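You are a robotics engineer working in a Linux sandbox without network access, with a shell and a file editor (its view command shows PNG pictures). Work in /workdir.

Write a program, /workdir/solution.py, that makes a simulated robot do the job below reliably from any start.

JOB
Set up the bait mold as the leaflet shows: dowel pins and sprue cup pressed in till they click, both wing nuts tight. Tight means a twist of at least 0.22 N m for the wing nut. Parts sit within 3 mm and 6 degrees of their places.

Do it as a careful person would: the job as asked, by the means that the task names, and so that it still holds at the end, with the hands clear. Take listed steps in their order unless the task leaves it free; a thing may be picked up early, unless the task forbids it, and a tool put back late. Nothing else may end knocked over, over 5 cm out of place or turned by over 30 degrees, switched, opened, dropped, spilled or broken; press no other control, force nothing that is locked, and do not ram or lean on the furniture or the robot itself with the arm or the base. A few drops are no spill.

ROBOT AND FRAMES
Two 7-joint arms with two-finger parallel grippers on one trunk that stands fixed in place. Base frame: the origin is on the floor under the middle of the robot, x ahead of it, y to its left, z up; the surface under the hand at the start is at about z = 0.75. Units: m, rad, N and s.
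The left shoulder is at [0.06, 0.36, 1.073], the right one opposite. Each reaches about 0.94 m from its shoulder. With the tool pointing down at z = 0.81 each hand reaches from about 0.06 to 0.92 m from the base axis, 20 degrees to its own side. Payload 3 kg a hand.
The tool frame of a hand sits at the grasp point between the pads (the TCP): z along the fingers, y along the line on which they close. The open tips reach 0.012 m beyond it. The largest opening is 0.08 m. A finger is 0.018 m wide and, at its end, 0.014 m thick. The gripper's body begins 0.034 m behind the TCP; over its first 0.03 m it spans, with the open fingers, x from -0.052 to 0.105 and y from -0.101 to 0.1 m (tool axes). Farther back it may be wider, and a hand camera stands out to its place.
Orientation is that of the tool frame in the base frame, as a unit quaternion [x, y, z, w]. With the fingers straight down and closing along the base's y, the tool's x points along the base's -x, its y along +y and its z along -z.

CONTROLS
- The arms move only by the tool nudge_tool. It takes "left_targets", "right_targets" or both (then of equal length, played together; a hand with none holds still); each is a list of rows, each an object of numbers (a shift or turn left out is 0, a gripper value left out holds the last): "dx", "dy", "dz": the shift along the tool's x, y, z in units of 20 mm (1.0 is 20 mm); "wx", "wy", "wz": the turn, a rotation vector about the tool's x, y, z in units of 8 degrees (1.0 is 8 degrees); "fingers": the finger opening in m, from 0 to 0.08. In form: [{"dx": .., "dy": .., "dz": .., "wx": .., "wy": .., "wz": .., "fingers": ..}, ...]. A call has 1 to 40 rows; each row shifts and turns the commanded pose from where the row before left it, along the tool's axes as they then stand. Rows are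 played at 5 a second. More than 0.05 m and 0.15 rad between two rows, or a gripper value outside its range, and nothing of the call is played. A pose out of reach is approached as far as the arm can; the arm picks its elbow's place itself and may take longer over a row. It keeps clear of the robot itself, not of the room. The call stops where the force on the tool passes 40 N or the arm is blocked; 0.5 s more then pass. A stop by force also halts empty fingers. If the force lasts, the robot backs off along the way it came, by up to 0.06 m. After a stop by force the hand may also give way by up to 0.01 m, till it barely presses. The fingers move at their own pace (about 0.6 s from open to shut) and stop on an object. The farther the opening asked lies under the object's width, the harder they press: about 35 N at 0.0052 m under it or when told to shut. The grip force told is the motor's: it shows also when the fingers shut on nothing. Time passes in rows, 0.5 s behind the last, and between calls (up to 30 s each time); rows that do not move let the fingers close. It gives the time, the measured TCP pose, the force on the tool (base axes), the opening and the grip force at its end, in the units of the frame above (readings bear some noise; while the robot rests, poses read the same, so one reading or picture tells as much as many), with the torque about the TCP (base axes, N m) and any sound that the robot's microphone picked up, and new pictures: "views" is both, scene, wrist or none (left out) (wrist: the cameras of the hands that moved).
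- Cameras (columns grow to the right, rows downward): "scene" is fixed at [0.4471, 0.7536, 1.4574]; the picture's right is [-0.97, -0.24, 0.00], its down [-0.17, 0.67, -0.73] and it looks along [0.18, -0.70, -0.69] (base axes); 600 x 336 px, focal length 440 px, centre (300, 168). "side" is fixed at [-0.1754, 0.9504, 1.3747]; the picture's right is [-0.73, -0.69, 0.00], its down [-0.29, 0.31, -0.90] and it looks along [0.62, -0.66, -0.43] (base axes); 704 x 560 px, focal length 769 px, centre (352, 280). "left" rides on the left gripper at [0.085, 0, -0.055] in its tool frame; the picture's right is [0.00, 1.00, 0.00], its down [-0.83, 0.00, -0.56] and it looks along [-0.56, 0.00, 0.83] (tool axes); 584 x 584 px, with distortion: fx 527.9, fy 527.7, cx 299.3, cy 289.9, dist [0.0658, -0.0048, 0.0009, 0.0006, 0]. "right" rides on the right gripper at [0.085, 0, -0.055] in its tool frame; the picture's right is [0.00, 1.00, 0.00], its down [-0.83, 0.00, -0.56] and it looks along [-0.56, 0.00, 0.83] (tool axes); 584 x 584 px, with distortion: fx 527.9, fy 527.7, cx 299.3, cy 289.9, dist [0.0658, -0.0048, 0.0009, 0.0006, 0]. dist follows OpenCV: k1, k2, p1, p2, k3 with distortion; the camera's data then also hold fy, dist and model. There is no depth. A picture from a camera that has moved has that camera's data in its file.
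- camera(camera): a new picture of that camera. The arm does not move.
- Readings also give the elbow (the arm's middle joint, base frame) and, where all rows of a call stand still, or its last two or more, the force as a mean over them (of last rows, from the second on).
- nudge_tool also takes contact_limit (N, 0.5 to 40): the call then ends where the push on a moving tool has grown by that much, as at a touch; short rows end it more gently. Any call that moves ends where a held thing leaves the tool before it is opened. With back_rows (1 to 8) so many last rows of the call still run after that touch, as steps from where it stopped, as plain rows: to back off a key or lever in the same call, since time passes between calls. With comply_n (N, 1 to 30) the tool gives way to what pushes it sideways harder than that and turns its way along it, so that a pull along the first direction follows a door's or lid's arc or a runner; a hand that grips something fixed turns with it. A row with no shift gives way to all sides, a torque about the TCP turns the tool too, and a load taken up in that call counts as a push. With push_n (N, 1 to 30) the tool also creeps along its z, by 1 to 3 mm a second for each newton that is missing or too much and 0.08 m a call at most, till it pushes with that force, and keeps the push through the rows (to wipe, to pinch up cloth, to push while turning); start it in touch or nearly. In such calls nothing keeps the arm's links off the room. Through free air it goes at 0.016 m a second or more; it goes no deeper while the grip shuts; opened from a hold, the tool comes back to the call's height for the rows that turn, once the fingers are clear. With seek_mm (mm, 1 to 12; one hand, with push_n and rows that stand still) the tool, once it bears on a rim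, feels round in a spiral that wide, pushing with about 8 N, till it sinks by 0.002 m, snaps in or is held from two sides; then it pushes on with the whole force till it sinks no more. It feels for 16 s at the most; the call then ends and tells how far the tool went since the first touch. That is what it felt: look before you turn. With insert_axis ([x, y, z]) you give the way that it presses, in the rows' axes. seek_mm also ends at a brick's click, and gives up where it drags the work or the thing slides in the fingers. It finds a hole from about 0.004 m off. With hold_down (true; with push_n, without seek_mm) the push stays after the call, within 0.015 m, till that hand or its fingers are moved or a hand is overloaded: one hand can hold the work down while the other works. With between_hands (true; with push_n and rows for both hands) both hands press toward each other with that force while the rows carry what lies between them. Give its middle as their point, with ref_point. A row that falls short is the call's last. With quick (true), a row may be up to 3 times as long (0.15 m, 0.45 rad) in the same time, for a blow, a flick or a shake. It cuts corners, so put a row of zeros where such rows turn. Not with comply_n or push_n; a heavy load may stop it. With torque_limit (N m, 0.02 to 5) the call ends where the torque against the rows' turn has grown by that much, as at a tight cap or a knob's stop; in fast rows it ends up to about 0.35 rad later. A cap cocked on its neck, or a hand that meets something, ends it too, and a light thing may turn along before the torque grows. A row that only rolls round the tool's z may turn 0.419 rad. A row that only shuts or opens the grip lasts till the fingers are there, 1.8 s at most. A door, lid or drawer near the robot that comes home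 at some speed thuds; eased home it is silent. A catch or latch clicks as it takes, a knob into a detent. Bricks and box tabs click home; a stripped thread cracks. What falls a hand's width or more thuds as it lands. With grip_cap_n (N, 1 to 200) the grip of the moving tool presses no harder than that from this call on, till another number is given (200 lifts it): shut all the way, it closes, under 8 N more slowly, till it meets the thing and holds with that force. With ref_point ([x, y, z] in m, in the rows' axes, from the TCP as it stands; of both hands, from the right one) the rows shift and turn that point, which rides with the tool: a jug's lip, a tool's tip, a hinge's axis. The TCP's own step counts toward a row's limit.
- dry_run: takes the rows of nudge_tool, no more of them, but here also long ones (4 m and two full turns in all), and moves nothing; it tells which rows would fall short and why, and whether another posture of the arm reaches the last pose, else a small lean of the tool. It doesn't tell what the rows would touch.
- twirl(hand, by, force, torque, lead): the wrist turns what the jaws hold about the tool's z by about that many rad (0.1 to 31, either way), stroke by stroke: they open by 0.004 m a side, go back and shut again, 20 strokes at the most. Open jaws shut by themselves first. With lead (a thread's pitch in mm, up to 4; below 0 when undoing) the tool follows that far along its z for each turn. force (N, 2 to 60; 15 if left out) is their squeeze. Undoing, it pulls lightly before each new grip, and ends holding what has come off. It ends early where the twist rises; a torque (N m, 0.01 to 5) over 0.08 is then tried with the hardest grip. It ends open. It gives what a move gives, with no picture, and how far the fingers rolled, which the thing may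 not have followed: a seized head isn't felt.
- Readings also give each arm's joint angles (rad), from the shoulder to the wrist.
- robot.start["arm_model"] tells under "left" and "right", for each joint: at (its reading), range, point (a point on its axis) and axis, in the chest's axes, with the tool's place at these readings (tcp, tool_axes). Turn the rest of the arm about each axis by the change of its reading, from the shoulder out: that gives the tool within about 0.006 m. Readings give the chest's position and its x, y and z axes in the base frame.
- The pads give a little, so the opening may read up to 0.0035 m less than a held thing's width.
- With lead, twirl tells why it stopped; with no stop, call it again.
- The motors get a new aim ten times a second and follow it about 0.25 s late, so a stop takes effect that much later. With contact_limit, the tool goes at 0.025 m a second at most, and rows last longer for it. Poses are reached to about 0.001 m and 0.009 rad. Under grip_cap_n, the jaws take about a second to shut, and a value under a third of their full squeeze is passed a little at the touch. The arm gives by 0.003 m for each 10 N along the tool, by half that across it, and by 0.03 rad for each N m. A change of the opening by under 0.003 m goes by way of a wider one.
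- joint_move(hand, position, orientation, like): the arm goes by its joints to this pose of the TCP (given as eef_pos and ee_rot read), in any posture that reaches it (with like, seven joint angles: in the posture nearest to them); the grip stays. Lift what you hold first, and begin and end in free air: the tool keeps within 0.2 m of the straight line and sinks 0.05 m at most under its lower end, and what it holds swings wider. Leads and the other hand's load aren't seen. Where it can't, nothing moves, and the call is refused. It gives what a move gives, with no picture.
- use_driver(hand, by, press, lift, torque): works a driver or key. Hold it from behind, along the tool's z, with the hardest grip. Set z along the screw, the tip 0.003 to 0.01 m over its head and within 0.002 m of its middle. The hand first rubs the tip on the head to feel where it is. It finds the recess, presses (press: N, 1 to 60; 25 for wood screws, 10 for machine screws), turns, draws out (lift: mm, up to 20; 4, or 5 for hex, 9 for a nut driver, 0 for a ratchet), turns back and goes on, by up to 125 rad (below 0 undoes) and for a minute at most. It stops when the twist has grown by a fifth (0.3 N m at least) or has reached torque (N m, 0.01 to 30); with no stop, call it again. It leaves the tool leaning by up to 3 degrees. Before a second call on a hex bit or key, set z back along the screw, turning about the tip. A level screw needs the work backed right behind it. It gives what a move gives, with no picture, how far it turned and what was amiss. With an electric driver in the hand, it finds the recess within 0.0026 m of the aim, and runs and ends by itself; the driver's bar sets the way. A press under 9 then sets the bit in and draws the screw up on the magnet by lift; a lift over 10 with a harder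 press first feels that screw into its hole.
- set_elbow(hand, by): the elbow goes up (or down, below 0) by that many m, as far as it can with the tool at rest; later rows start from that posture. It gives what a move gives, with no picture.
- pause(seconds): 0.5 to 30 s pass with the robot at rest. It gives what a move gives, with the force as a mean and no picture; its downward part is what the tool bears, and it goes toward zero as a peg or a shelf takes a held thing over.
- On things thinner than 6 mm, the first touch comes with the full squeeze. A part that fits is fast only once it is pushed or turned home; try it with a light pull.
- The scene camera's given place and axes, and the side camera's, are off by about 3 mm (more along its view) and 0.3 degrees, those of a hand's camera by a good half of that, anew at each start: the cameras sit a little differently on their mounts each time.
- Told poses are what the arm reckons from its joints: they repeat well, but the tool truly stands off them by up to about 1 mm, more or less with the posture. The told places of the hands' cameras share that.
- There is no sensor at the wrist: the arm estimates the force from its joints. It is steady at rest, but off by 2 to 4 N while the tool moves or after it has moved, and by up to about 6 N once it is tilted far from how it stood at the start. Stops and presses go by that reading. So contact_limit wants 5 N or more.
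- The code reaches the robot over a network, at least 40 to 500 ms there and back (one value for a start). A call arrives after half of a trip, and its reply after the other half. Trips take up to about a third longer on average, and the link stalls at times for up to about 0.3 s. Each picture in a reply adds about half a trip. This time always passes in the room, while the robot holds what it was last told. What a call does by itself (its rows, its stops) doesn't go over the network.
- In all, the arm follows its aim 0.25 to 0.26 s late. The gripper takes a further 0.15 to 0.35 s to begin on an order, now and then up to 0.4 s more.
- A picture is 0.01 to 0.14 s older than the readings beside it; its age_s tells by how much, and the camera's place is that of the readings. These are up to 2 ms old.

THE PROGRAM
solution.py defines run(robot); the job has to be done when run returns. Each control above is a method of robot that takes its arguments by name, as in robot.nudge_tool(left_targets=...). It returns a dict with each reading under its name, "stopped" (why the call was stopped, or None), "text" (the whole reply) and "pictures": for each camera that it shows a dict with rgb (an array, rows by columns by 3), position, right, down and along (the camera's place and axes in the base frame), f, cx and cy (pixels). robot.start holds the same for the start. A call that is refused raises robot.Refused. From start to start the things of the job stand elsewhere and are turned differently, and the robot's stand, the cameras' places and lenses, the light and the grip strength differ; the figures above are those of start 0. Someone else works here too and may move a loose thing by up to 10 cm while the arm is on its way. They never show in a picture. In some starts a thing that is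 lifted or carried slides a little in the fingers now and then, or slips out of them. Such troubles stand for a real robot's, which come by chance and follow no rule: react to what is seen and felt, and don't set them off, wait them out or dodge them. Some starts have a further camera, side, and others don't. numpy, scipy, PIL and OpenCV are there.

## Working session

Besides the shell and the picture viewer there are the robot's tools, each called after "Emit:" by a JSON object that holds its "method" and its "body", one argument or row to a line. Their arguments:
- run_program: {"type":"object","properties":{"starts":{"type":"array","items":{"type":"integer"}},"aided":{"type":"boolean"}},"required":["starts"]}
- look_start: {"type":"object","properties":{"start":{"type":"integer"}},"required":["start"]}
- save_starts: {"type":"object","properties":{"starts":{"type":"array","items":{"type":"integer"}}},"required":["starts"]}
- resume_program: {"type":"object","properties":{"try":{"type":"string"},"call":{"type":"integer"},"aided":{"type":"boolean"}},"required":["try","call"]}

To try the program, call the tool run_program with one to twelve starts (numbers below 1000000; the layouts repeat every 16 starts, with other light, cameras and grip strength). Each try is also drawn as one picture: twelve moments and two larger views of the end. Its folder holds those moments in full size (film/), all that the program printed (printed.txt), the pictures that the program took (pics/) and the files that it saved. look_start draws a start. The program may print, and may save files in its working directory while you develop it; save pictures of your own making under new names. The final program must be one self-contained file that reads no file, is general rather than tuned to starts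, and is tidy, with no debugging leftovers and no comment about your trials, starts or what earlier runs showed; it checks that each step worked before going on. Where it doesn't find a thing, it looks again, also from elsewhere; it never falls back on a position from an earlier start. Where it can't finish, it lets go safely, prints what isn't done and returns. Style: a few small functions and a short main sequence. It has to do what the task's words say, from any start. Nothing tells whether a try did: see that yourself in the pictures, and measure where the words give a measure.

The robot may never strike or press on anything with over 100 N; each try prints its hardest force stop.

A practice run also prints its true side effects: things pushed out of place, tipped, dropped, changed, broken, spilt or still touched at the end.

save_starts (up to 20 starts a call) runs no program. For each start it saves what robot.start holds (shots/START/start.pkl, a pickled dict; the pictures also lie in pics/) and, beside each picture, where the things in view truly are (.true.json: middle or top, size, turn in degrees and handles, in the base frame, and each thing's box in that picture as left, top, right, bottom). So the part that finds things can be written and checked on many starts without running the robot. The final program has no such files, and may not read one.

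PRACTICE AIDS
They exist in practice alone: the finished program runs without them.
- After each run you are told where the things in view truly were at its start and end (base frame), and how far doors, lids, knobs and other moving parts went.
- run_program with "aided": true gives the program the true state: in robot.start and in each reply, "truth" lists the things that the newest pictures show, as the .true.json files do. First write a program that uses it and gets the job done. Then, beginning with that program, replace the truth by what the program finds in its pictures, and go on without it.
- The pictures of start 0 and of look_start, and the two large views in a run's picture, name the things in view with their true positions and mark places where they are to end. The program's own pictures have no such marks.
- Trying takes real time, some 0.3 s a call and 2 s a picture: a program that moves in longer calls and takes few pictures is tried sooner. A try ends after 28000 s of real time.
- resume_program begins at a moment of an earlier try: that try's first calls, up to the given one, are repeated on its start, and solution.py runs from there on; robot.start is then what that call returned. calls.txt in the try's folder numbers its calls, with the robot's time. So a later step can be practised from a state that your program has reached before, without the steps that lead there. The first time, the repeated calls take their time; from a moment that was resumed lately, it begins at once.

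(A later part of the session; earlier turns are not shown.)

```bash
cd /workdir; cat dev/p6*.py
```

```text
# ---------------------------------------------------------------- finding a part and picking it up

def alike(first, second):
    return norm(place(first) - place(second)) < 5 and abs(first[:3, 2] @ second[:3, 2]) > 0.97


def convincing(kind, match):
    """Tells whether a match is to be believed; the outline of the rods' bright shafts is faint."""
    return match.merit > 25 and match.share > (0.3 if kind.colour is None else 0.24)


def shows_colour(kind, pose, view):
    """Tells whether a rod's handle has its colour in a view."""
    colours = view.rgb[(view.cover(ROD_HANDLE, pose, 0) & view.clear) > 0]
    return (tint(colours, kind.colour) > 0.08).sum() > 0.35 * len(colours)


def inspect(bench, part):
    """Looks closely at a part from one side after another till two views agree; gives it anew, or None."""
    spot, kind, ground = place(part.pose), part.kind, bench.ground(part)
    arm, views, pose, sure = bench.nearest_arm(spot), [], part.pose, False
    for heading in (0, -80, 60, -150):
        for view in bench.tour(arm, [arm.viewpoint(spot, 120 + 30 * kind.step, arm.side * heading, -10)]):
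            views.append(bench.unexplained(view, but=part))
            match = second_thoughts(kind, examine(kind, spot[:2], views, ground, 6), pose, views, ground)
            sure, pose = convincing(kind, match) and alike(match.pose, pose), match.pose
        if len(views) > 1 and (sure or not convincing(kind, match)):
            break
    if kind.colour is not None:
        pose = pose @ turn(x=-np.degrees(np.arctan2(pose[2, 1], pose[2, 2])))  # a rod's roll does not show
        sure = sure and any(shows_colour(kind, pose, view) for view in views)
    bench.forget(part)
    if sure:
        bench.loose.append(Part(kind, pose))
    return bench.loose[-1] if sure else None


def searches(bench):
    """Views in which to search for a missing part: round where it was lost, then all over the table."""
    if bench.lost is not None:
        spot, bench.lost = np.r_[bench.lost[:2], bench.board[2, 3] + TABLE_LEVEL], None
        arm = bench.nearest_arm(spot)
        yield bench.tour(arm, [arm.viewpoint(spot, 340, arm.side * heading, -15) for heading in (0, -80, 50)])
    for sweep in range(3):
        views = [view for arm in sorted(bench.arms, key=lambda arm: arm is not bench.working)
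                 for view in bench.survey(arm, sweep)]
        bench.loose = []
        yield views


def find(bench, kind, near):
    """A loose part of a kind, freshly seen; of several, the nearest to a point."""
    def candidates():
        parts = [part for part in bench.loose if part.kind is kind]
        return sorted(parts, key=lambda part: norm(place(part.pose) - near))

    if bench.lost is None and candidates():
        part = candidates()[0]
        if seen := inspect(bench, part):
            return seen
        bench.lost = place(part.pose)
    for views in searches(bench):
        for _ in range(2):
            bench.take_stock(views)
            bench.take_stock(views, bare=True)
            for part in candidates():
                if seen := inspect(bench, part):
                    return seen
                bench.decoys.append(part)
    bench.decoys = []
    raise Trouble(f"no {kind.name} is to be found")


def approach(bench, plan):
    """Brings the open hand over a part and makes sure that it is still there; gives it as it is seen now."""
    arm, part, above = plan.arm, plan.part, raised(plan.part.pose @ plan.grip.pose, 45)
    views = [bench.unexplained(bench.look(arm, above, opening=plan.opening), but=part)]
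    starts = [stepped(part.pose, [0, 0, 0, 0, 0, heading]) for heading in (0, -4, 4)]
    match = best(refine(part.kind, start, views, (2, 2, 0.1, 0.2, 0.2, 3), unseen=0) for start in starts)
    if convincing(part.kind, match) and alike(match.pose, part.pose):
        bench.forget(part)
        bench.loose.append(Part(part.kind, match.pose))
    elif (seen := inspect(bench, part)) and alike(seen.pose, part.pose):
        bench.loose[-1] = part
        bench.travel(arm, above)
    else:
        bench.lost = None if seen else place(part.pose)
        raise Trouble(f"the {part.kind.name} is not where it was")
    return bench.loose[-1]


def lower_around(bench, arm, part, target):
    """Lowers the open fingers round a part. Where the tips have to be very low, they feel for the ground."""
    level, room = target[2, 3], -depth_in(bench.ground(part), fingers(arm.gap, arm.gap).corners, target)
    arm.settle(raised(target, 30))
    if arm.sink(level + 4, step=3) < 2:
        arm.sink(level - (room + 2.5 if room < 4.5 else 0), step=1)
    if arm.pose[2, 3] > level + 2.5:
        arm.go(raised(target, 45))
        raise Trouble(f"the fingers met something above the {part.kind.name}")


def pick_up(bench, plan):
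    arm, grip, part = plan.arm, plan.grip, approach(bench, plan)
    target = part.pose @ grip.pose
    lower_around(bench, arm, part, target)
    miss = place(inv(arm.pose) @ target) * [1, 0, 1]
    arm.grip(0)
    if abs(arm.gap - grip.gap) > 1.5 + grip.gap / 20:
        if arm.gap < 3:
            bench.forget(part)
            bench.lost = place(part.pose)
            if not arm.reply["stopped"]:
                bench.decoys.append(part)
        arm.grip(plan.opening)
        arm.go(raised(target, 45))
        raise Trouble(f"the fingers did not close on the {part.kind.name}")
    bench.forget(part)
    arm.load, arm.origin = Part(part.kind, shift(*miss) @ inv(grip.pose)), part.pose
    arm.go(raised(target, 30), step=10)


def let_go(arm):
    """Opens the fingers a little and rises; gives the part as it was left."""
    part, arm.load = Part(arm.load.kind, arm.pose @ arm.load.pose), None
    arm.grip(arm.gap + RELEASE)
    arm.go(raised(arm.aim, 45), step=15)
    return part


def drag(bench, part, whim):
    """Presses lightly on a part that leaves the fingers no room, and draws it into the open."""
    arm = bench.nearest_arm(place(part.pose))
    tool, way = plan_to_drag(bench, arm, part, whim)
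    bench.travel(arm, raised(tool, 30), opening=0)
    arm.settle(raised(tool, 12))
    if abs(arm.sink(tool[2, 3] - 5, step=1) - 5) < 4:
        arm.go(shift(*way) @ arm.aim, step=3, push_n=6)
        arm.aim = raised(arm.pose, -2.5)
    arm.go(raised(arm.aim, 45), step=15)
    bench.forget(part)
    bench.lost = place(arm.pose)


def set_down(bench, arm, goal):
    target = goal @ inv(arm.load.pose)
    bench.travel(arm, raised(target, 12))
    arm.sink(target[2, 3] - 4, force=5, step=1)
    bench.loose.append(let_go(arm))


# ---------------------------------------------------------------- putting a part in

def measure_load(bench, arm, view):
    """Takes from a view how the part sits in the fingers, where it may have slid or turned."""
    kind, held = arm.load
    views = [view.without(sum(view.trace(*thing) for thing in [(MOLD, bench.mold)] + bench.parts()))]
    steady = fit(kind.shape, arm.pose @ held, views, (0.5, 0.2, 0.7, 0.3, 0.7, 1.5), (8, 5, 4, 3, 2.5),
                 arm.pose, 0.02, 0)
    slid = best(fit(kind.shape, arm.pose @ turn(y=angle) @ held, views, (1.5, 0.3, 4, 1, 4, 3), (24, 8, 5, 4, 3, 2.5),
                    arm.pose, 0.02, 0) for angle in (0, -10, 10, -20, 20))
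    match = clearly_better(steady, slid) if slid.share > steady.share else steady
    if match.merit > 10:
        arm.load = Part(kind, inv(arm.pose) @ match.pose)


def look_at_mold(bench, arm, tool):
    """A view from a pose given in the mold's frame, with the mold measured afresh unless the held top hides it."""
    for _ in range(2):
        view = bench.look(arm, bench.mold @ tool)
        if (arm.load and arm.load.kind is MOLD_TOP) or bench.measure_mold(arm, view):
            return view
        bench.find_mold(arm)
    raise Trouble("the mold cannot be made out")


def line_up(bench, arm, goal, height):
    """Holds the part at a height over its goal (in the mold's frame); gives the tool's level at that goal."""
    measure_load(bench, arm, look_at_mold(bench, arm, raised(goal @ inv(arm.load.pose), height + 12)))
    target = bench.mold @ goal @ inv(arm.load.pose)
    arm.settle(raised(target, height))
    return target[2, 3]


def put_in(bench, arm, seat, goal):
    for _ in range(3):
        level = line_up(bench, arm, goal, seat.entry + 4)
        allowed = min(seat.entry / 2, 3)
        if arm.sink(level - 1.5, force=7) > allowed + 1.5:
            arm.feel_way_in()
            arm.sink(level - 1.5, force=7)
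        if arm.pose[2, 3] < level + allowed:
            let_go(arm)
            bench.seated[seat] = goal
            return
        arm.go(raised(arm.aim, level + seat.entry + 14 - arm.pose[2, 3]), step=10)
    raise Trouble(f"the {seat.name} does not go in")


def stands_in(seat, pose):
    """Tells whether a part at a pose in the mold's frame is in a seat, if perhaps not yet home."""
    off = place(pose) - seat.spot
    askew = min(norm(rotation_vector(pose @ inv(spin))) for spin in seat.kind.spins)
    return norm(off[:2]) < 1.8 and off[2] < seat.loose + 2.5 and askew < 10


def bring(bench, seat, whim):
    """Finds a part for a seat and puts it in; if need be, it first stands the part up or clears its way."""
    for _ in range(6):
        part = find(bench, seat.kind, moved(bench.mold, seat.spot))
        if stands_in(seat, inv(bench.mold) @ part.pose):
            bench.forget(part)
            bench.seated[seat] = inv(bench.mold) @ part.pose
            return
        plan = plan_for(bench, part, seat, whim)
        if other := plan and in_the_way(bench, plan):
            if not (other := inspect(bench, other)):
                continue
            plan = plan_to_set_down(bench, other, bench.ground(other), whim)
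            part = other if any(free_grips(part, bench.ground(part))) else part
        if not plan:
            drag(bench, part, whim)
            continue
        goal = inv(bench.mold) @ plan.goal
        if plan.seat and seat.kind is MOLD_TOP:
            check_rods(bench, plan.arm, raised(goal @ plan.grip.pose, 70))
        pick_up(bench, plan)
        if plan.seat:
            put_in(bench, plan.arm, seat, goal)
            return
        set_down(bench, plan.arm, plan.goal)
    raise Trouble(f"the {seat.name} does not come to lie handily")


# ---------------------------------------------------------------- making a part fast and checking it

def upright_tool(bench, spot):
    """The arm and the pose, in the mold's frame, that most easily have the fingers straight down at a spot."""
    tools = shift(*spot) @ np.array(headings(15, 360, FINGERS_DOWN))
    options = [(arm.strain(raised(bench.mold @ tool, 50)) + 3 * (arm is not bench.working)
                + norm(rotation_vector(inv(arm.aim) @ bench.mold @ tool)) / 90, arm, tool)
               for arm in bench.arms for tool in tools]
    return min(options, key=lambda option: option[0])[1:]


def press(bench, seat, clicked):
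    """Pushes a part home with the shut fingers."""
    arm, tool = upright_tool(bench, np.add(seat.spot, (0, 0, seat.kind.shape.corners[:, 2].max() + 12)))
    look_at_mold(bench, arm, raised(tool, 30))
    arm.grip(0)
    target, clicks = bench.mold @ tool, arm.clicks
    arm.settle(raised(target, seat.loose + 6))
    for force in (15, 25):
        proud = arm.sink(target[2, 3] - 8, force, step=1) - 8
        clicked = clicked or arm.clicks > clicks
        if proud < 1.5 and clicked:
            break
    arm.go(raised(target, 30), step=10)
    if abs(proud) > 2:
        bench.unseat(seat)
        raise Trouble(f"the {seat.name} is not home")
    bench.seated[seat] = shift(*(seat.spot - place(bench.seated[seat]))) @ bench.seated[seat]


def nut_on_stud(bench, arm, seat, tool):
    """The pose of the nut on a stud, in the mold's frame."""
    view = look_at_mold(bench, arm, raised(tool, 55))
    views = [view.without(view.trace(TOP, bench.mold))]
    starts = [bench.mold @ raised(shift(*seat.spot), rise) @ turned
              for rise in (0, 4, 8) for turned in headings(15, 180)]
    match = best(fit(NUT, start, views, (0.4, 0.4, 2, 0.3, 0.3, 10), (5, 4, 3, 2.5), sway=0.1) for start in starts)
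    if not convincing(WING_NUT, match):
        bench.unseat(seat)
        raise Trouble(f"the {seat.name} is not on its stud")
    bench.seated[seat] = inv(bench.mold) @ match.pose
    return bench.seated[seat]


LEAD, TIGHT = 1.25, 0.6  # the studs' thread, in mm a turn; the twist that is aimed at, in N m


def twist(arm, slack_torque):
    """Turns a gripped nut clockwise as far as the wrist likes to go; tells whether it became tight."""
    by = arm.roll(arm.aim) + 90
    if arm.go(arm.aim @ shift(z=LEAD * by / 360) @ turn(z=by), swing=12, torque_limit=0.35):
        return False
    for _ in range(8):
        arm.go(arm.aim @ turn(z=6), rest=3)
        if arm.reading("torque")[2] - slack_torque > TIGHT:
            return True
    return False


def run_down(arm, lowest):
    """Screws the nut between the open fingers down in half turns; tells whether it became tight."""
    level, slack_torques = arm.pose[2, 3], []
    for _ in range(20):
        slack_torques.append(arm.reading("torque")[2])
        start = arm.roll(arm.aim)
        arm.grip(0)
        tight = arm.gap > 11 and twist(arm, np.mean(slack_torques))
        arm.grip(50)
        if tight:
            return True
        level = max(level - LEAD * (start - arm.roll(arm.aim)) / 360, lowest)
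        arm.take_place()
        arm.go(raised(arm.aim, level - arm.aim[2, 3]) @ turn(z=-180 * (arm.roll(arm.aim) < -60)), swing=22)
    return False


def tighten(bench, seat):
    """Takes a nut on its stud by the hub, with the wings across the fingers, and screws it tight."""
    arm, tool = upright_tool(bench, seat.spot)
    nut = nut_on_stud(bench, arm, seat, tool)
    hub = bench.mold @ shift(*seat.spot[:2], nut[2, 3] + 14.5) @ levelled(shift(*-place(nut)) @ nut) @ FINGERS_DOWN
    hub = hub @ turn(z=arm.roll(hub) - (arm.roll(hub) + 70) % 180 + 70)
    bench.travel(arm, raised(hub, 25), opening=50)
    arm.settle(raised(hub, 22))
    arm.sink(hub[2, 3], step=3)
    tight = run_down(arm, moved(bench.mold, seat.spot)[2] + 14.5)
    arm.take_place()
    arm.go(raised(arm.aim, 30))
    if nut_on_stud(bench, arm, seat, tool)[2, 3] > seat.spot[2] + 2.5 or not tight:
        raise Trouble(f"the {seat.name} is not down and tight")


def out_of_groove(kind, home, view):
    """Tells whether a rod's handle fails to show its colour where it belongs, or the rod shows beside its groove."""
    match = fit(kind.shape, home, [view], (1, 1, 0.15, 0.1, 0.2, 0.7), (12, 5, 4, 3, 2.5), sway=0.02, unseen=0)
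    beside = match.share > 0.4 and norm(place(match.pose - home)) > 2.5
    return beside or not shows_colour(kind, home, view)


def check_rods(bench, arm, tool):
    """Looks from a pose in the mold's frame whether the rods that were put in lie in their grooves."""
    view = look_at_mold(bench, arm, tool)
    for seat in [seat for seat in bench.seated if seat.kind in (BLUE_ROD, RED_ROD)]:
        home = bench.mold @ shift(*seat.spot)
        if view.shows(moved(home, ROD_HANDLE.corners)).mean() > 0.8 and out_of_groove(seat.kind, home, view):
            bench.unseat(seat)
            raise Trouble(f"the {seat.name} does not lie in its groove")


def check_top(bench, arm, seat):
    """Looks from two sides whether the top lies flat on the mold."""
    views = bench.tour(arm, [arm.viewpoint(place(bench.mold), 240, -arm.side * heading, -10) for heading in (0, 90)])
    match = fit(TOP, bench.mold, views, (1, 1, 3, 1, 1, 1), (12, 6, 4, 3, 2.5), sway=0.2)
    off = moved(inv(bench.mold) @ match.pose, TOP.corners) - TOP.corners
    if not convincing(MOLD_TOP, match) or abs(off).max() > 2.5:
        bench.unseat(seat)
        raise Trouble("the top does not lie flat on the mold")


def install(bench, seat, whim):
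    clicks = sum(arm.clicks for arm in bench.arms)
    if seat not in bench.seated:
        bring(bench, seat, whim)
    arm = bench.working
    if seat.kind is WING_NUT:
        tighten(bench, seat)
    elif seat.kind in (DOWEL_PIN, SPRUE_CUP):
        press(bench, seat, sum(arm.clicks for arm in bench.arms) > clicks)
    elif seat.kind is MOLD_TOP:
        check_top(bench, arm, seat)
    else:
        check_rods(bench, arm, inv(bench.mold) @ raised(arm.aim, 25))
    bench.done.add(seat)


# ---------------------------------------------------------------- the job

def empty_hands(bench):
    """Puts back what a hand still holds, and notes where a hand has lost its part."""
    for arm in bench.arms:
        if arm.load:
            load, arm.load = arm.load, None
            arm.grip(0)
            if arm.gap > 3:
                arm.load = load
                set_down(bench, arm, arm.origin)
            else:
                bench.lost = place(arm.pose)
                arm.grip(14)


def set_up(bench):
    """Installs the parts in the leaflet's order, trying each several times."""
    setbacks = collections.Counter()
    while seat := next((seat for seat in SEATS if seat not in bench.done), None):
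        try:
            empty_hands(bench)
            install(bench, seat, whim=2 * setbacks[seat])
        except Trouble as trouble:
            print(f"{seat.name}: {trouble}")
            setbacks[seat] += 1
            if setbacks[seat] == 8:
                raise Trouble(f"gave up on the {seat.name}") from trouble


def park(bench):
    empty_hands(bench)
    bench.use(None)


def run(robot):
    cv2.setNumThreads(1)
    bench = Bench(robot)
    for steps in ((Bench.explore, set_up), (park,)):
        try:
            for step in steps:
                step(bench)
        except Trouble as trouble:
            print(f"Stopped: {trouble}")
    left_to_do = [seat.name for seat in SEATS if seat not in bench.done]
    print("Not done: " + ", ".join(left_to_do) if left_to_do else "The mold is set up.")
```

```bash
cd /workdir; cat dev/p3.py dev/p4.py
```

```text
# ---------------------------------------------------------------- arms

FINGERS_DOWN = turn(y=180)
LENS = shift(85, 0, -55) @ turn(y=-34.2) @ turn(z=90)  # a hand's camera in its tool frame
USUAL_POSTURE = [0, -0.9, 0, 2.7, 0, 1.3, 0]  # joint angles in rad
ROW_UNITS = dict(dx=20, dy=20, dz=20, wx=8, wy=8, wz=8)


def raised(pose, height):
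    return shift(z=height) @ pose


def heading_of(pose):
    """How far a tool is turned about the vertical from FINGERS_DOWN."""
    return np.degrees(np.arctan2(-pose[..., 1, 0] - pose[..., 0, 1], pose[..., 1, 1] - pose[..., 0, 0]))


def lean_of(pose):
    return tilt(-pose[..., :3, 2])


def rows_along(poses):
    """The rows of nudge_tool that lead from each pose to the next."""
    rows = []
    for first, second in zip(poses, poses[1:]):
        change = inv(first) @ second
        values = [*place(change), *rotation_vector(change)]
        rows.append({key: float(value / unit) for (key, unit), value in zip(ROW_UNITS.items(), values)})
    return rows


class Arm:
    """One arm: its readings, its reach and its moves."""

    def __init__(self, robot, name):
        self.robot, self.name, self.reply = robot, name, robot.start
        self.side = 1 if name == "left" else -1
        chest_axes = np.transpose(robot.start["chest axes"])
        self.shoulder = 1000 * (robot.start["chest position"] + chest_axes @ robot.start["arm_model"][name]["point"][1])
        self.home = shift(300, 500 * self.side, 1100) @ FINGERS_DOWN
        self.mount = np.eye(4)  # how the camera truly sits, against its told place
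        self.sag = 0  # how much higher this arm is than it reckons, taking the first arm as true
        self.biases = []  # of the pose readings, against the camera's told places
        self.load = None  # the held part, with its pose in the tool frame
        self.origin = None  # where that part was picked up
        self.clicks = 0
        self.view()
        self.aim = self.pose

    def reading(self, key):
        return np.array(self.reply[f"{self.name}_{key}"])

    def read_pose(self):
        pose = shift(*1000 * self.reading("eef_pos"))
        pose[:3, :3] = Rotation.from_quat(self.reading("ee_rot")).as_matrix()
        return pose

    @property
    def pose(self):
        return raised(stepped(self.read_pose(), np.mean(self.biases, 0)), self.sag)

    @property
    def gap(self):
        return 1000 * float(self.reading("finger_gap"))

    @property
    def fell_short(self):
        return "out of reach" in self.reply["text"]

    @property
    def wrist_flipped(self):
        return abs(self.reading("joint angles")[4]) > 2

    def view(self):
        """What the camera showed at the end of the last move, apart from the fingers."""
        view = View(self.reply["pictures"][self.name], self)
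        self.biases.append(step_between(self.read_pose(), view.told @ inv(LENS)))
        return view.without(view.cover(fingers(self.gap, self.gap), self.pose, 6))

    def bearing(self, point):
        return np.degrees(np.arctan2(point[..., 1] - self.shoulder[1], point[..., 0] - self.shoulder[0]))

    def easy_heading(self, point):
        """The heading at which the last joint stands in the middle of its range."""
        return self.bearing(point) - 45 * self.side

    def roll(self, pose):
        return (heading_of(pose) - self.easy_heading(place(pose)) + 180) % 360 - 180

    def stretch(self, pose):
        """The distance from the shoulder to the wrist."""
        along = pose[..., :3, 2]
        flange = place(pose) - 207 * along - self.shoulder
        across = flange - (flange * along).sum(-1, keepdims=True) * along
        return norm(flange - 88 * across / norm(across, axis=-1, keepdims=True), axis=-1)

    def strain(self, pose):
        """How awkward a pose is; infinite where it is out of reach."""
        stretch, roll = self.stretch(pose), abs(self.roll(pose))
        reaching = np.maximum(stretch - 620, 0) / 25 + np.maximum(stretch - 690, 0) / 3
        return np.where((stretch < 714) & (roll < 150), lean_of(pose) / 5 + (roll / 110) ** 4 + reaching, np.inf)

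    def viewpoint(self, target, distance, heading=0, pitch=0):
        """A pose from which the camera faces the target, leaning outward as far as the reach asks."""
        for lean in range(0, 45, 5):
            bearing = self.bearing(target)
            lens = turn(z=bearing) @ turn(y=-lean) @ turn(z=heading - bearing) @ turn(y=180 - pitch) @ LENS
            pose = shift(*(target - place(lens))) @ lens @ shift(z=-distance) @ inv(LENS)
            if self.stretch(pose) < 695 and self.strain(pose) < np.inf:
                return pose
        return None

    def coordinates(self, pose):
        """A pose's place, its lean as a rotation vector (x, y) and its heading within the last joint's range."""
        axis = np.array([pose[1, 2], -pose[0, 2]])
        lean = axis / max(norm(axis), 1e-9) * lean_of(pose)
        return np.r_[place(pose), lean, self.easy_heading(place(pose)) + self.roll(pose)]

    def path(self, stops, step=40, swing=8):
        """Poses a row apart through the given ones."""
        poses = [stops[0]]
        for first, second in zip(stops, stops[1:]):
            a, b = self.coordinates(first), self.coordinates(second)
            distance, lean, roll = (norm(each) for each in np.split(b - a, [3, 5]))
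            count = int(max(distance / step, np.hypot(lean, roll + 0.3 * lean) / swing)) + 1
            poses += [shift(*at[:3]) @ turn(*at[3:5]) @ turn(z=at[5]) @ FINGERS_DOWN
                      for at in np.linspace(a, b, count + 1)[1:]]
        return poses

    def could_go(self, *stops):
        rows = rows_along(self.path([self.aim, *stops], 200, 50))
        try:
            return "fall short" not in self.robot.dry_run(**{f"{self.name}_targets": rows})["text"]
        except self.robot.Refused:
            return False

    def command(self, control, **arguments):
        try:
            self.reply = control(**arguments)
        except self.robot.Refused as refusal:
            self.aim = self.pose
            raise Trouble(f"the {self.name} arm refused a move: {refusal}") from refusal
        self.clicks += any(sound in self.reply.get("heard", "") for sound in ("snap", "click"))

    def play(self, rows, **options):
        """Plays rows; tells whether they ran to their end."""
        for begin in range(0, len(rows), 40):
            given = {key: value for key, value in options.items() if key != "views" or begin + 40 >= len(rows)}
            self.command(self.robot.nudge_tool, **{f"{self.name}_targets": rows[begin:begin + 40]}, **given)
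            if cut_short := self.reply["stopped"] or self.fell_short:
                self.aim = self.pose
                break
        if self.load and (self.gap < 3 or "left the tool" in str(self.reply["stopped"])):
            raise Trouble(f"the {self.load.kind.name} slipped out of the fingers")
        return not cut_short

    def go(self, *stops, opening=None, step=40, swing=8, rest=0, **options):
        rows = rows_along(self.path([self.aim, *stops], step, swing)) + [{}] * rest
        if opening is not None:
            rows[0]["fingers"] = opening / 1000
        self.aim = stops[-1]
        return self.play(rows, **options)

    def take_place(self):
        """Counts further moves from the place where the tool truly is."""
        self.aim = shift(*(place(self.pose) - place(self.aim))) @ self.aim

    def grip(self, opening):
        self.play([{"fingers": opening / 1000}])

    def unwind(self):
        """Draws the hand up and back as far as its joints allow, then takes it home into the usual posture."""
        for spot in (np.r_[place(self.aim)[:2], self.home[2, 3] - 100], place(self.home)):
            for _ in range(16):
                self.go(shift(*(spot - place(self.aim))) @ self.aim)
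                if not self.fell_short:
                    break
        self.command(self.robot.joint_move, hand=self.name, position=(place(self.home) / 1000).tolist(),
                     orientation=Rotation.from_matrix(self.home[:3, :3]).as_quat().tolist(), like=USUAL_POSTURE)
        self.aim = self.pose

    def settle(self, pose):
        """Goes to a pose close by and takes out what the arm is off it."""
        self.go(stepped(self.aim, step_between(self.pose, pose)), step=15)
        for _ in range(6):
            error = step_between(self.pose, pose)
            if norm(error[:2]) < 0.35 and abs(error[2]) < 0.8 and norm(error[3:]) < 0.3:
                break
            self.go(stepped(self.aim, 0.6 * error))
        if norm(step_between(self.pose, pose)) > 4:
            raise Trouble(f"the {self.name} hand does not get to its place")

    def sink(self, level, force=6, step=1.5):
        """Goes straight down to a level, unless it meets something; tells how far above it that was."""
        self.go(raised(self.aim, level - self.pose[2, 3]), step=step, contact_limit=force)
        return self.pose[2, 3] - level

    def feel_way_in(self, force=9):
        """Slides the held part round on a hole's rim till it sinks in."""
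        down = -self.pose[2, :3]
        self.play([{}] * 10, push_n=force, seek_mm=3, insert_axis=down.round(3).tolist())
        self.aim = raised(self.pose, -0.4 * force)


# ---------------------------------------------------------------- the bench

def depth_in(ground, points, pose):
    """How deep the points of a body at a pose reach into the ground."""
    points = moved(pose, points)
    return (ground.at(points) - points[:, 2]).max()


def levelled(pose):
    return shift(*place(pose)) @ turn(z=np.degrees(np.arctan2(pose[1, 0], pose[0, 0])))


class Bench:
    """What is known of the things on the table, and the arms' ways among them."""

    def __init__(self, robot):
        self.arms = [Arm(robot, "right"), Arm(robot, "left")]
        self.working = None  # the arm that is over the table
        pictures = robot.start["pictures"]
        self.board = board_in([View(pictures[name]) for name in ("scene", "side") if name in pictures])
        self.mold = self.board.copy()
        self.leaflet = []
        self.loose = []  # the parts that lie about
        self.decoys = []  # what looked like a part and was none
        self.seated = {}  # for each filled seat, its part's pose in the mold's frame
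        self.done = set()  # the seats whose parts are home
        self.lost = None  # the spot where a part has just gone missing

    def fixtures(self):
        return [(MOLD, self.mold), (PLATE, self.mold), (PADS, self.board), (RACKS, self.board)] + self.leaflet

    def parts(self, *but):
        return ([(seat.kind.shape, self.mold @ pose) for seat, pose in self.seated.items()]
                + [(part.kind.shape, part.pose) for part in self.loose if all(part is not other for other in but)])

    def ground(self, *but):
        """The relief of all known things, but for some loose parts."""
        return Relief(self.board).plus([(BOARD, self.board)] + self.fixtures() + self.parts(*but))

    def forget(self, part):
        self.loose = [other for other in self.loose if other is not part]

    def unseat(self, seat):
        """Counts a seat's part among the loose ones again."""
        self.done.discard(seat)
        self.loose.append(Part(seat.kind, self.mold @ self.seated.pop(seat)))

    def unexplained(self, view, but=None, bare=True):
        """The view without the known things; if bare, only the outlines go of those on which a part may lie."""
        margin = max(2, round(1.2 * view.focal[0] / (view.pose[2, 3] - self.board[2, 3] - TABLE_LEVEL)))
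        known = view.trace(BOARD, self.board, margin + 1)
        for shape, pose in self.fixtures() + self.parts(but) + [(STUD_PAIR, self.mold)]:
            if shape is TOP:
                known *= 1 - view.cover(TOP, pose, 0)
            known |= (view.trace if bare and shape in (MOLD, PLATE, RACKS, TOP) else view.cover)(shape, pose, margin)
        return view.without(known)

    # ------------------------------------------------ moving

    def use(self, arm):
        """Takes the other arm out of the way; with None, both."""
        for other in self.arms:
            if other is not arm and norm(place(other.aim) - place(other.home)) > 20:
                self.move(other, other.home)
        if arm and arm.wrist_flipped and not arm.load:
            arm.unwind()
        self.working = arm

    def route(self, arm, goal, opening=0):
        """The stops of a way that passes over all that is known, drawing back from the leaflet if need be."""
        ground = self.ground().widened(10)
        ground.heights = np.maximum(ground.heights, self.board[2, 3] + 2)
        points = hand_points(0, 10 * np.ceil(max(arm.gap, opening) / 10))
        if arm.load:
            points = np.vstack([points, moved(arm.load.pose, arm.load.kind.skin)])
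        routes = []
        for edge in self.board[0, 3] + np.array([1000, 70, 0, -80]):
            stops = [arm.aim, *(shift(x=min(0, edge - pose[0, 3])) @ pose for pose in (arm.aim, goal)), goal]
            level = max(pose[2, 3] + depth_in(ground, points, pose) for pose in arm.path(stops, 15)) + 10
            stops = [raised(pose, max(0, level - pose[2, 3])) for pose in stops] + [goal]
            poses = np.array(arm.path([arm.aim, *stops]))
            beyond = max(arm.stretch(poses).max() - 712, abs(arm.roll(poses)).max() - 158, 0)
            routes.append((len(poses) + level / 20 + 5 * beyond, stops))
        return min(routes, key=lambda each: each[0])[1]

    def move(self, arm, goal, **options):
        """Takes an arm to a pose; where its joints do not get there, once more from the usual posture."""
        for _ in range(2):
            if arm.go(*self.route(arm, goal, options.get("opening", 0)), step=30 if arm.load else 40, **options):
                if norm(place(arm.pose) - place(arm.aim)) > 1.5:
                    arm.take_place()
                return
            if not arm.fell_short:
                break
            arm.unwind()
        raise Trouble(f"the {arm.name} arm was stopped on its way")

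    def travel(self, arm, goal, **options):
        self.use(arm)
        self.move(arm, goal, **options)

    def look(self, arm, pose, **options):
        self.travel(arm, pose, rest=2, views="wrist", **options)
        return arm.view()

    def tour(self, arm, poses):
        """Views from those of the poses that can be reached and are free."""
        ground, views = self.ground().widened(10), []
        for pose in poses:
            if pose is not None and depth_in(ground, hand_points(0, 80), pose) < -10:
                with contextlib.suppress(Trouble):
                    views.append(self.look(arm, pose))
        return views

    def nearest_arm(self, point):
        return min(self.arms, key=lambda arm: norm((point - arm.shoulder)[:2]) - 60 * (arm is self.working))

    # ------------------------------------------------ looking

    def find_mold(self, arm):
        """Looks for the mold from above, where it was and then around; gives the view that showed it."""
        for offset in sorted(square_grid(200, 200), key=norm):
            near = shift(*offset) @ self.mold
            for view in self.tour(arm, [arm.viewpoint(place(near), 330, 0, -10)]):
                match = mold_in([self.mold_view(arm, view)], near, self.mold_shape())
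                if match.share > 0.5 and match.merit > 300:
                    self.mold = levelled(match.pose)
                    return view
        raise Trouble("the mold is not to be found")

    def mold_shape(self):
        return TOP if any(seat.kind is MOLD_TOP for seat in self.seated) else MOLD

    def mold_view(self, arm, view):
        """The view without what hides the mold."""
        things = [thing for thing in self.parts() if thing[0] is not self.mold_shape()]
        if arm.load:
            things.append((arm.load.kind.shape, arm.pose @ arm.load.pose))
        return view.without(sum(view.cover(*thing, 4) for thing in things))

    def measure_mold(self, arm, view):
        """Takes the mold's pose from a close view; tells whether it was still near its place."""
        match = fit(self.mold_shape(), self.mold, [self.mold_view(arm, view)], (3, 3, 2, 0.15, 0.15, 1.5),
                    (20, 8, 5, 4, 3, 2.5), sway=0.02)
        if match.share > 0.35:
            self.mold = levelled(match.pose)
        return match.share > 0.35

    def survey(self, arm, sweep=0):
        """Views of an arm's side of the table; each further sweep reaches farther and looks from elsewhere."""
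        stations = [(60 * (-1) ** (i + sweep), y * (1 + sweep / 4), TABLE_LEVEL)
                    for i, y in enumerate(range(-340, 300, 105), 1) if (y > 0) == (arm.side > 0)]
        return self.tour(arm, [arm.viewpoint(moved(self.board, station), 400, -35 * arm.side * sweep, -15)
                               for station in sorted(stations, key=lambda station: -abs(station[1]))])

    def calibrate(self, arm):
        """Learns how an arm's camera sits by looking at the mold from all round; gives the wide views."""
        for _ in range(3):
            wide = [self.find_mold(arm)] + self.survey(arm)
            target = moved(self.mold, (0, 35 * arm.side, 0))
            aspects = (210, 0, 0), (170, 90, 0), (210, 180, 0), (190, 120, -25)
            close = self.tour(arm, [arm.viewpoint(target, distance, -arm.side * heading, pitch)
                                    for distance, heading, pitch in aspects])
            match = fit(MOLD, self.mold, wide + close, (10, 10, 5, 0.3, 0.3, 3), (24, 12, 6, 4, 2.5, 2, 2),
                        sway=0.25, calibrate=arm)
            if match.share > 0.5:
                arm.sag = 0 if arm is self.arms[0] else self.board[2, 3] - match.pose[2, 3]
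                self.mold = raised(levelled(match.pose), arm.sag)
                self.board[2, 3] = self.mold[2, 3]
                return wide
            arm.mount = np.eye(4)
        raise Trouble("the pictures of the mold do not agree")

    def explore(self):
        views = [view for arm in self.arms for view in self.calibrate(arm)]
        self.board = levelled(best(fit(BOARD, start, views, (10, 10, 0.02, 0.02, 0.02, 2), (24, 12, 6, 4), sway=0.7)
                                   for start in (self.mold, self.board)).pose)
        self.leaflet = [(LEAFLET, leaflet_in(views, self.board).pose)]
        self.take_stock(views)

    def take_stock(self, views, bare=False):
        """Searches views for the parts that are neither seated nor known."""
        wanted = collections.Counter(seat.kind for seat in SEATS if seat not in self.seated)
        wanted.subtract(part.kind for part in self.loose)
        views = [self.unexplained(view, bare=bare) for view in views]
        views = [view.without(sum(view.cover(part.kind.shape, part.pose) for part in self.decoys)) for view in views]
        self.loose += [Part(kind, match.pose) for kind, match in search(wanted, views, self.ground())]
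```

```bash
cd /workdir; cat dev/p2b.py dev/p5.py
```

```text
# ---------------------------------------------------------------- the parts and their seats

def headings(step, span, *rests):
    return [turn(z=heading) @ rest for rest in rests or [np.eye(4)] for heading in range(0, span, step)]


# pose: the tool's, in the part's frame; gap: between the fingers; cost: how much less it is liked
# aside: how far from the middle of the pads, along the tool's x, they touch the part
Grip = collections.namedtuple("Grip", "pose gap cost aside")


def grips(point, spins, gap, depth, cost=0, corners=False, frame=np.eye(4)):
    """Ways to pinch a part at a point: with the pads' middle, that far beyond the TCP, or with their corners."""
    pads = [(0, depth, 0)] + [(x, 9.8, 6) for x in (-6.8, 6.8) if corners]
    return [Grip(shift(*point) @ frame @ turn(z=spin) @ turn(y=pitch) @ shift(-x, 0, -z), gap, cost + extra, x)
            for spin in spins for pitch in range(0, 360, 5) for x, z, extra in pads]


def end_grips(middle, length):
    """Ways to pinch a lying pin or cup from end to end."""
    return grips((0, 0, middle), (0, 180), length - 1, 9.8, 15, corners=True, frame=turn(x=90))


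def rod_grips(shaft):
    """A rod is best held by its handle, with the camera toward its tip; else with the fingertips, anywhere."""
    spots = [(-2.5, 13.6), (-8, 13.6)] + [(x, 2 * shaft - 1) for x in (35, 43, 51, 59, 67)]
    return [grip for spin, cost in ((180, 0), (0, 15))
            for grip in grips((-2.5, 0, 0), (spin,), 13.6, 6.5, cost)
            + [tips for x, gap in spots for tips in grips((x, 0, 0), (spin,), gap, 9.5, 20 + cost / 5)]]


class Kind:
    """A sort of part: how it can lie, be searched for, be held, and be turned in its seat."""

    def __init__(self, name, shape, rests, holds, spins, topples=1, step=2.5, slack=(4, 4, 0.3, 0.7, 0.7, 10),
                 colour=None):
        self.name, self.shape, self.rests, self.holds, self.spins = name, shape, rests, holds, spins
        self.topples = topples  # the lean from which it no longer stands up by itself
        self.step, self.slack, self.colour = step, slack, colour
        self.skin = shape.skin(2 * step)


ALL_ROUND = range(0, 360, 15)
END_OVER_END = [np.eye(4), turn(x=180)]
LYING_NUT = [turn(x=98) @ turn(z=11), turn(x=98) @ turn(z=-11), turn(x=116), turn(x=137), turn(x=65)]
DOWEL_PIN = Kind("dowel pin", PIN, [np.eye(4)] + headings(15, 180, turn(x=90)),
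                 [grip for z in (8, -8) for grip in grips((0, 0, z), ALL_ROUND, 8.5, 7.5, corners=True)]
                 + end_grips(0, 25),
                 headings(15, 360, *END_OVER_END), topples=13)
WING_NUT = Kind("wing nut", NUT, headings(15, 180) + headings(20, 360, *LYING_NUT),
                [grip for off in (0, -11, 11)
                 for grip in grips((0, 0, 7), (2.5 * off, 180 + 2.5 * off), 14.3, 8, abs(off) / 3)
                 + grips((0, 0, 12), (90 + off, 270 + off), 38, 4.5, 2 + abs(off) / 3, corners=True)]
                + grips((0, 0, 14.5), (90, 270), 38, 9, 3),
                headings(15, 360), topples=36)
SPRUE_CUP = Kind("sprue cup", CUP, END_OVER_END + headings(20, 360, turn(x=85)),
                 grips((0, 0, 22), ALL_ROUND, 21.7, 5, corners=True) + end_grips(14, 28), headings(15, 360), topples=15)
RED_ROD = Kind("thick core rod", THICK_ROD, headings(5, 360), rod_grips(5.5), [np.eye(4)], colour=0)
BLUE_ROD = Kind("thin core rod", THIN_ROD, headings(5, 360), rod_grips(4), [np.eye(4)], colour=2)
MOLD_TOP = Kind("mold top", TOP, headings(6, 360),
                grips((-8, 0, 26), (90, 270), 13.9, 3) + grips((-8, 0, 26), (0, 180), 51.8, 3, 6), [np.eye(4)],
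                step=6, slack=(6, 6, 3, 4, 4, 5))

Part = collections.namedtuple("Part", "kind pose")

# spot: of the part's origin in the mold's frame, once it is home
# loose: how much higher it is let go; entry: how much higher than that it begins to go in
Seat = collections.namedtuple("Seat", "name kind spot loose entry")
SEATS = [Seat("right dowel pin", DOWEL_PIN, (*DOWELS[0], -0.5), 5, 8),
         Seat("left dowel pin", DOWEL_PIN, (*DOWELS[1], -0.5), 5, 8),
         Seat("right thin core rod", BLUE_ROD, (-48.7, -17, 0), 0, 7),
         Seat("left thin core rod", BLUE_ROD, (-48.7, 17, 0), 0, 7),
         Seat("right thick core rod", RED_ROD, (-48.7, -51, 0), 0, 8),
         Seat("left thick core rod", RED_ROD, (-48.7, 51, 0), 0, 8),
         Seat("mold top", MOLD_TOP, (0, 0, 0), 0, 26),
         Seat("right wing nut", WING_NUT, (*STUDS[0], 14), 7.5, 4.5),
         Seat("left wing nut", WING_NUT, (*STUDS[1], 14), 7.5, 4.5),
         Seat("sprue cup", SPRUE_CUP, (*SPRUE, 4), 3, 7)]


# ---------------------------------------------------------------- finding things

def tint(rgb, channel):
    """How much one colour channel stands out from the other two."""
    rest = np.delete(rgb, channel, -1).max(-1)
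    return (rgb[..., channel] - rest) / (rgb[..., channel] + rest + 30)


def best(matches):
    return max(matches, key=lambda match: match.merit)


def board_in(views):
    """Roughly where the green work board lies, as the pose of the mold on it."""
    spots = np.moveaxis(np.mgrid[250:1150:5, -750:750:5, 760:761], 0, -1)[:, :, 0]
    green = sum(tint(view.sample(view.rgb, view.project(spots)), 1) > 0.06 for view in views) > 0
    crowd = cv2.GaussianBlur(cv2.blur(green * 1.0, (124, 58), borderType=cv2.BORDER_CONSTANT), (0, 0), 4)
    return shift(*spots[np.unravel_index(crowd.argmax(), crowd.shape)] + [-45, 0, 26.3])


def mold_in(views, near, shape=MOLD):
    """The best match of the mold, or of its top on it, within a hand's length of a pose."""
    ground = Relief(near, shape.corners[:, 2].min())
    found = [scan(shape, headings(4, 180), place(near)[:2] + tile + square_grid(40, 5), views, ground, 3.5)[0]
             for tile in square_grid(80, 80)]
    return best(fit(shape, pose @ flip, views, (10, 10, 3, 0.5, 0.5, 4), (12, 6, 4, 2.5))
                for _, pose in sorted(found, key=lambda each: -each[0])[:4] for flip in headings(180, 360))


def leaflet_in(views, board):
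    """The best match of the leaflet that stands behind the work board."""
    turns = [turn(z=heading) for heading in range(-30, 31, 3)]
    found = [scan(LEAFLET, turns, moved(board, (x, y, 0))[:2] + square_grid(40, 8), views, Relief(board), 5)[0]
             for x in (240, 320) for y in range(-240, 241, 80)]
    return fit(LEAFLET, max(found, key=lambda each: each[0])[1], views, (20, 20, 1, 0.2, 0.2, 5), (12, 8, 5, 3), sway=1)


def clues(colour, views, ground):
    """The spots where the pictures show a colour, or edges that run in several directions."""
    spots = ground.spots()
    points = np.dstack([spots, ground.heights + (13 if colour is None else 7)])
    total, seen = np.zeros((2, *ground.CELLS))
    for view in views:
        if colour is None:
            strength = norm(view.edges, axis=2, keepdims=True)
            signs = np.dstack([strength, view.edges]) * strength ** 2
        else:
            signs = np.dstack([tint(view.rgb, colour) > 0.28, 0 * view.edges]).astype(np.float32)
        signs = view.sample(cv2.GaussianBlur(signs * view.clear[..., None], (0, 0), 1.5), view.project(points))
        signs = cv2.GaussianBlur(signs, (0, 0), 3)
        total += signs[..., 0] - norm(signs[..., 1:], axis=2)
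        seen += cv2.GaussianBlur(view.shows(points) * 1.0, (0, 0), 3)
    mean = total / (seen + 0.5)
    peaks = (mean == cv2.dilate(mean, np.ones((9, 9)))) & (mean > 0.012) & (spots[..., 0] > ground.front)
    return spots[peaks][np.argsort(-mean[peaks])[:36]]


def views_of(spot, views, ground):
    around = np.insert(spot + square_grid(15, 5), 2, ground.at(spot) + 9, 1)
    return [view for view in views if view.shows(around).mean() > 0.2]


def refine(kind, pose, views, slack=None, unseen=0.07):
    reach = 1.6 * kind.step * max(view.zoom(place(pose)) for view in views)
    return fit(kind.shape, pose, views, slack or kind.slack, (reach, 5, 4, 3, 2, 2), sway=0.5, unseen=unseen)


def examine(kind, spot, views, ground, tries=3):
    """The best match of a kind of part that rests near a spot."""
    found = scan(kind.shape, kind.rests, spot + square_grid(7 * kind.step, kind.step), views, ground, 0.4 * kind.step)
    return best(refine(kind, pose, views) for _, pose in found[:tries])


def clearly_better(match, rival):
    return rival if rival.merit > 1.3 * max(match.merit, 0) + 20 else match


def second_thoughts(kind, match, earlier, views, ground):
    """The match, or a better one: the part points the other way, leans on something or is as it was earlier."""
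    spot, starts = place(match.pose), [earlier]
    if kind is MOLD_TOP:
        match = best([match, refine(kind, match.pose @ turn(z=180), views)])
    elif np.ptp(ground.at(moved(match.pose, kind.skin)[:, None, :2] + square_grid(4, 4))) > 2:
        turned = shift(*-spot) @ match.pose
        leans = [turn(*lean) @ turn(z=heading) @ turned for lean in square_grid(24, 12) for heading in (-12, 0, 12)]
        starts += [pose for _, pose in scan(kind.shape, leans, spot[:2] + square_grid(7.5, 1.5), views, ground, 1)[:5]]
    return clearly_better(match, best(refine(kind, pose, views, (4, 4, 1.5, 3, 3, 10)) for pose in starts))


def search(wanted, views, ground):
    """Finds as many as it can of the wanted kinds of part (a Counter); gives (kind, match) pairs."""
    found = []
    for kinds in ((RED_ROD,), (BLUE_ROD,), (MOLD_TOP,), (WING_NUT, SPRUE_CUP, DOWEL_PIN)):
        if not any(wanted[kind] for kind in kinds):
            continue
        spots = [(spot, views_of(spot, views, ground)) for spot in clues(kinds[0].colour, views, ground)]
        guesses = [(kind, examine(kind, spot, near, ground)) for spot, near in spots if near for kind in kinds]
        for kind, guess in sorted(guesses, key=lambda each: -each[1].merit):
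            near = views_of(place(guess.pose)[:2], views, ground)
            if guess.merit < 10 or not near or sum(kind is other for other, _ in found) >= wanted[kind]:
                continue
            if refine(kind, guess.pose, near).merit > 0.5 * guess.merit:
                found.append((kind, guess))
                views = [view.without(view.cover(kind.shape, guess.pose, int(kind.step) + 2)) for view in views]
    return found


# ---------------------------------------------------------------- choosing a grip

# goal: the part's pose where it is let go; seat: the one it goes into there, if any
Plan = collections.namedtuple("Plan", "arm part grip opening goal seat")
RELEASE = 5  # how far the fingers open to let a part go


def free_grips(part, ground):
    """The grips that fit among a part's neighbours, as (grip, opening, cost); none with the pads' raised corners."""
    reliefs = [(ground.widened(6), 18, 0), (ground.widened(2), 9, 3), (ground, 6, 12)]
    for grip in part.kind.holds:
        pose = part.pose @ grip.pose
        if lean_of(pose) < 52 and abs(pose[2, 1]) < 0.45 and grip.aside * pose[2, 0] < 0.6:
            for relief, room, cost in reliefs:
                if depth_in(relief, hand_points(grip.gap, grip.gap + room), pose) < 0:
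                    yield grip, grip.gap + room, grip.cost + cost + 20 * abs(pose[2, 1])
                    break


def choose(bench, part, ground, goals, costs, whim, seat=None):
    """The easiest plan to take a part to one of the goals, or None. With whim, less easy ones have a chance."""
    holds = list(free_grips(part, ground))
    if not holds or not goals:
        return None
    most_lean, ground = (35, ground) if seat else (66, ground.widened(4))
    tools = np.array([grip.pose for grip, _, _ in holds])
    picks, puts = part.pose @ tools, np.array(goals)[None] @ tools[:, None]
    lowest = functools.reduce(np.minimum, (puts[..., 2, :] @ [*corner, 1] for corner in WRIST.corners))
    costs = np.where((lean_of(puts) > most_lean) | (lowest < bench.board[2, 3] + BOARD_LEVEL), np.inf, costs)
    likes = np.array([cost for _, _, cost in holds]) + whim * np.random.rand(len(holds))
    totals = np.array([(likes + arm.strain(picks) + arm.strain(raised(picks, 60)))[:, None] + costs
                       + arm.strain(puts) + arm.strain(raised(puts, 60)) + 3 * (arm is not bench.working)
                       for arm in bench.arms])
    refusals = 0
    for index in np.argsort(totals, None)[:min(np.isfinite(totals).sum(), 40000)]:
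        side, hold, goal = np.unravel_index(index, totals.shape)
        arm, (grip, opening, _), pick, put = bench.arms[side], holds[hold], picks[hold], puts[hold, goal]
        hand = hand_points(grip.gap, grip.gap + RELEASE - Relief.CELL)  # the relief makes things up to a cell wider
        if np.isfinite(totals[side, hold, goal]) and depth_in(ground, hand, put) < 0:
            bench.use(arm)
            if not arm.could_go(raised(pick, 60), pick):
                totals[side, hold] = np.inf
            elif arm.could_go(raised(pick, 60), raised(put, 60), put):
                return Plan(arm, part, grip, opening, goals[goal], seat)
            refusals += 1
            if refusals > 60:
                break
    return None


def plan_to_seat(bench, part, ground, seat, whim):
    goals = [bench.mold @ raised(shift(*seat.spot), seat.loose) @ spin for spin in seat.kind.spins]
    return choose(bench, part, ground, goals, 0, whim, seat)


def free_spots(bench, part, count=4):
    """Bare places on the work board, far from other things and from the seats, and near the mold."""
    ground = bench.ground(part).plus((seat.kind.shape, bench.mold @ shift(*seat.spot)) for seat in SEATS)
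    level = bench.board[2, 3] + BOARD_LEVEL
    room = cv2.distanceTransform((abs(ground.heights - level) < 1).astype(np.uint8), cv2.DIST_L2, 5) * ground.CELL
    spots = ground.spots()
    merit = np.minimum(room, 45) - norm(spots - place(bench.mold)[:2], axis=2) / 15 - 1000 * (room < 22)
    merit[norm(spots - place(part.pose)[:2], axis=2) < 30] -= 20
    for _ in range(count):
        spot = spots[np.unravel_index(merit.argmax(), merit.shape)]
        merit[norm(spots - spot, axis=2) < 70] = -2000
        yield np.r_[spot, level]


def lean_from_seated(kind, pose):
    return min(tilt((pose @ inv(spin))[:3, 2]) for spin in kind.spins[::24])


def resting_goals(bench, part, turns, step):
    """The poses at which a part, turned in one of these ways, has room on a free spot."""
    skin, ground = part.kind.skin, bench.ground(part).widened(6)
    turns = headings(step, 360, *(raised(turned, -moved(turned, skin)[:, 2].min()) for turned in turns))
    goals = (shift(*spot) @ turned for spot in free_spots(bench, part) for turned in turns)
    return [goal for goal in goals if depth_in(ground, skin, goal) < 1]


def least_lean(bench, part, ground):
    """How nearly upright a part could hang under a hand that points straight down."""
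    return min((lean_from_seated(part.kind, FINGERS_DOWN @ inv(grip.pose)) for grip, _, _ in free_grips(part, ground)
                if min(arm.strain(part.pose @ grip.pose) for arm in bench.arms) < 14), default=180)


def plan_to_set_down(bench, part, ground, whim):
    """A plan to stand a part on a free spot or else to lay it there so that it can be stood up next."""
    kind = part.kind
    most = np.clip(lean_from_seated(kind, part.pose) - 55, 1, kind.topples)
    turns = [turned for turned in (turn(x=x) for x in np.arange(0, 360, 2.5)) if lean_from_seated(kind, turned) <= most]
    goals = resting_goals(bench, part, turns, 15)
    plan = choose(bench, part, ground, goals, [1.5 * lean_from_seated(kind, goal) for goal in goals], whim)
    if plan or most == 1:
        return plan
    turns = [shift(*-place(part.pose)) @ part.pose] + [turn(x=x) for x in (98, -98, 125)]
    goals = resting_goals(bench, part, turns, 30)
    return choose(bench, part, ground, goals, [least_lean(bench, Part(kind, goal), ground) for goal in goals], whim)


def in_the_way(bench, plan):
    """A loose part that the hand or the carried part would touch, or None."""
    part, grip = plan.part, plan.grip
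    points = np.vstack([moved(part.pose @ grip.pose, hand_points(grip.gap, plan.opening)),
                        moved(plan.goal @ grip.pose, hand_points(grip.gap, grip.gap + RELEASE)),
                        moved(plan.goal, part.kind.skin)])
    for other in bench.loose:
        relief = Relief(bench.board, -100).plus([(other.kind.shape, other.pose)]).widened(2)
        if other is not part and depth_in(relief, points, np.eye(4)) > 0:
            return other
    return None


def plan_for(bench, part, seat, whim):
    """A plan that takes a part to its seat or at least to a better place, if need be through other loose parts."""
    grounds = bench.ground(part), bench.ground(*bench.loose)
    plans = itertools.chain((plan_to_seat(bench, part, ground, seat, whim) for ground in grounds),
                            (plan_to_set_down(bench, part, ground, whim) for ground in grounds))
    return next(filter(None, plans), None)


def snag(ground, points, pose, way):
    """How deep the points of a body reach into the ground while it is shifted from a pose."""
    return max(depth_in(ground, points, shift(*share * way) @ pose) for share in np.linspace(0.1, 1, 10))


def room_after(part, ground, way):
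    """How well a part could be gripped after a shift, less what it would climb over or fall from."""
    skin, goal = part.kind.skin, shift(*way) @ part.pose
    rise = depth_in(ground, skin, goal)
    count = len(list(free_grips(Part(part.kind, raised(goal, rise)), ground))) * (goal[0, 3] > ground.front + 40)
    return np.log1p(count) - max(snag(ground, skin, part.pose, way), 1) - abs(rise) / 30 - norm(way) / 50


def plan_to_drag(bench, arm, part, whim):
    """A pose with the shut fingertips on top of a part, and the shift that draws it to where it has more room."""
    ground, hand = bench.ground(part), hand_points(0, 0)
    alone = Relief(bench.board, -100).plus([(part.kind.shape, part.pose)])
    middle = moved(part.pose, part.kind.skin).mean(0)
    tools = [shift(*middle) @ shift(*off) @ turned
             for off in square_grid(18, 3) for turned in headings(30, 360, FINGERS_DOWN)]
    tools = [raised(tool, depth_in(alone, hand, tool)) for tool in tools if arm.strain(tool) < 10]
    tools.sort(key=lambda tool: norm((place(tool) - middle)[:2]) / 3 - tool[2, 3] + arm.strain(tool))
    near = ground.widened(2)
    tools = [tool for tool in tools if depth_in(near, hand, tool) < -1.5]
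    ways = [length * turned[:3, 0] for turned in headings(30, 360) for length in (25, 50)]
    for way in sorted(ways, key=lambda way: -room_after(part, ground, way) - 0.2 * whim * np.random.rand()):
        for tool in tools[:150]:
            if snag(near, hand, tool, way) < -1.5:
                return tool, way
    raise Trouble(f"there is no way to get at the {part.kind.name}")
```

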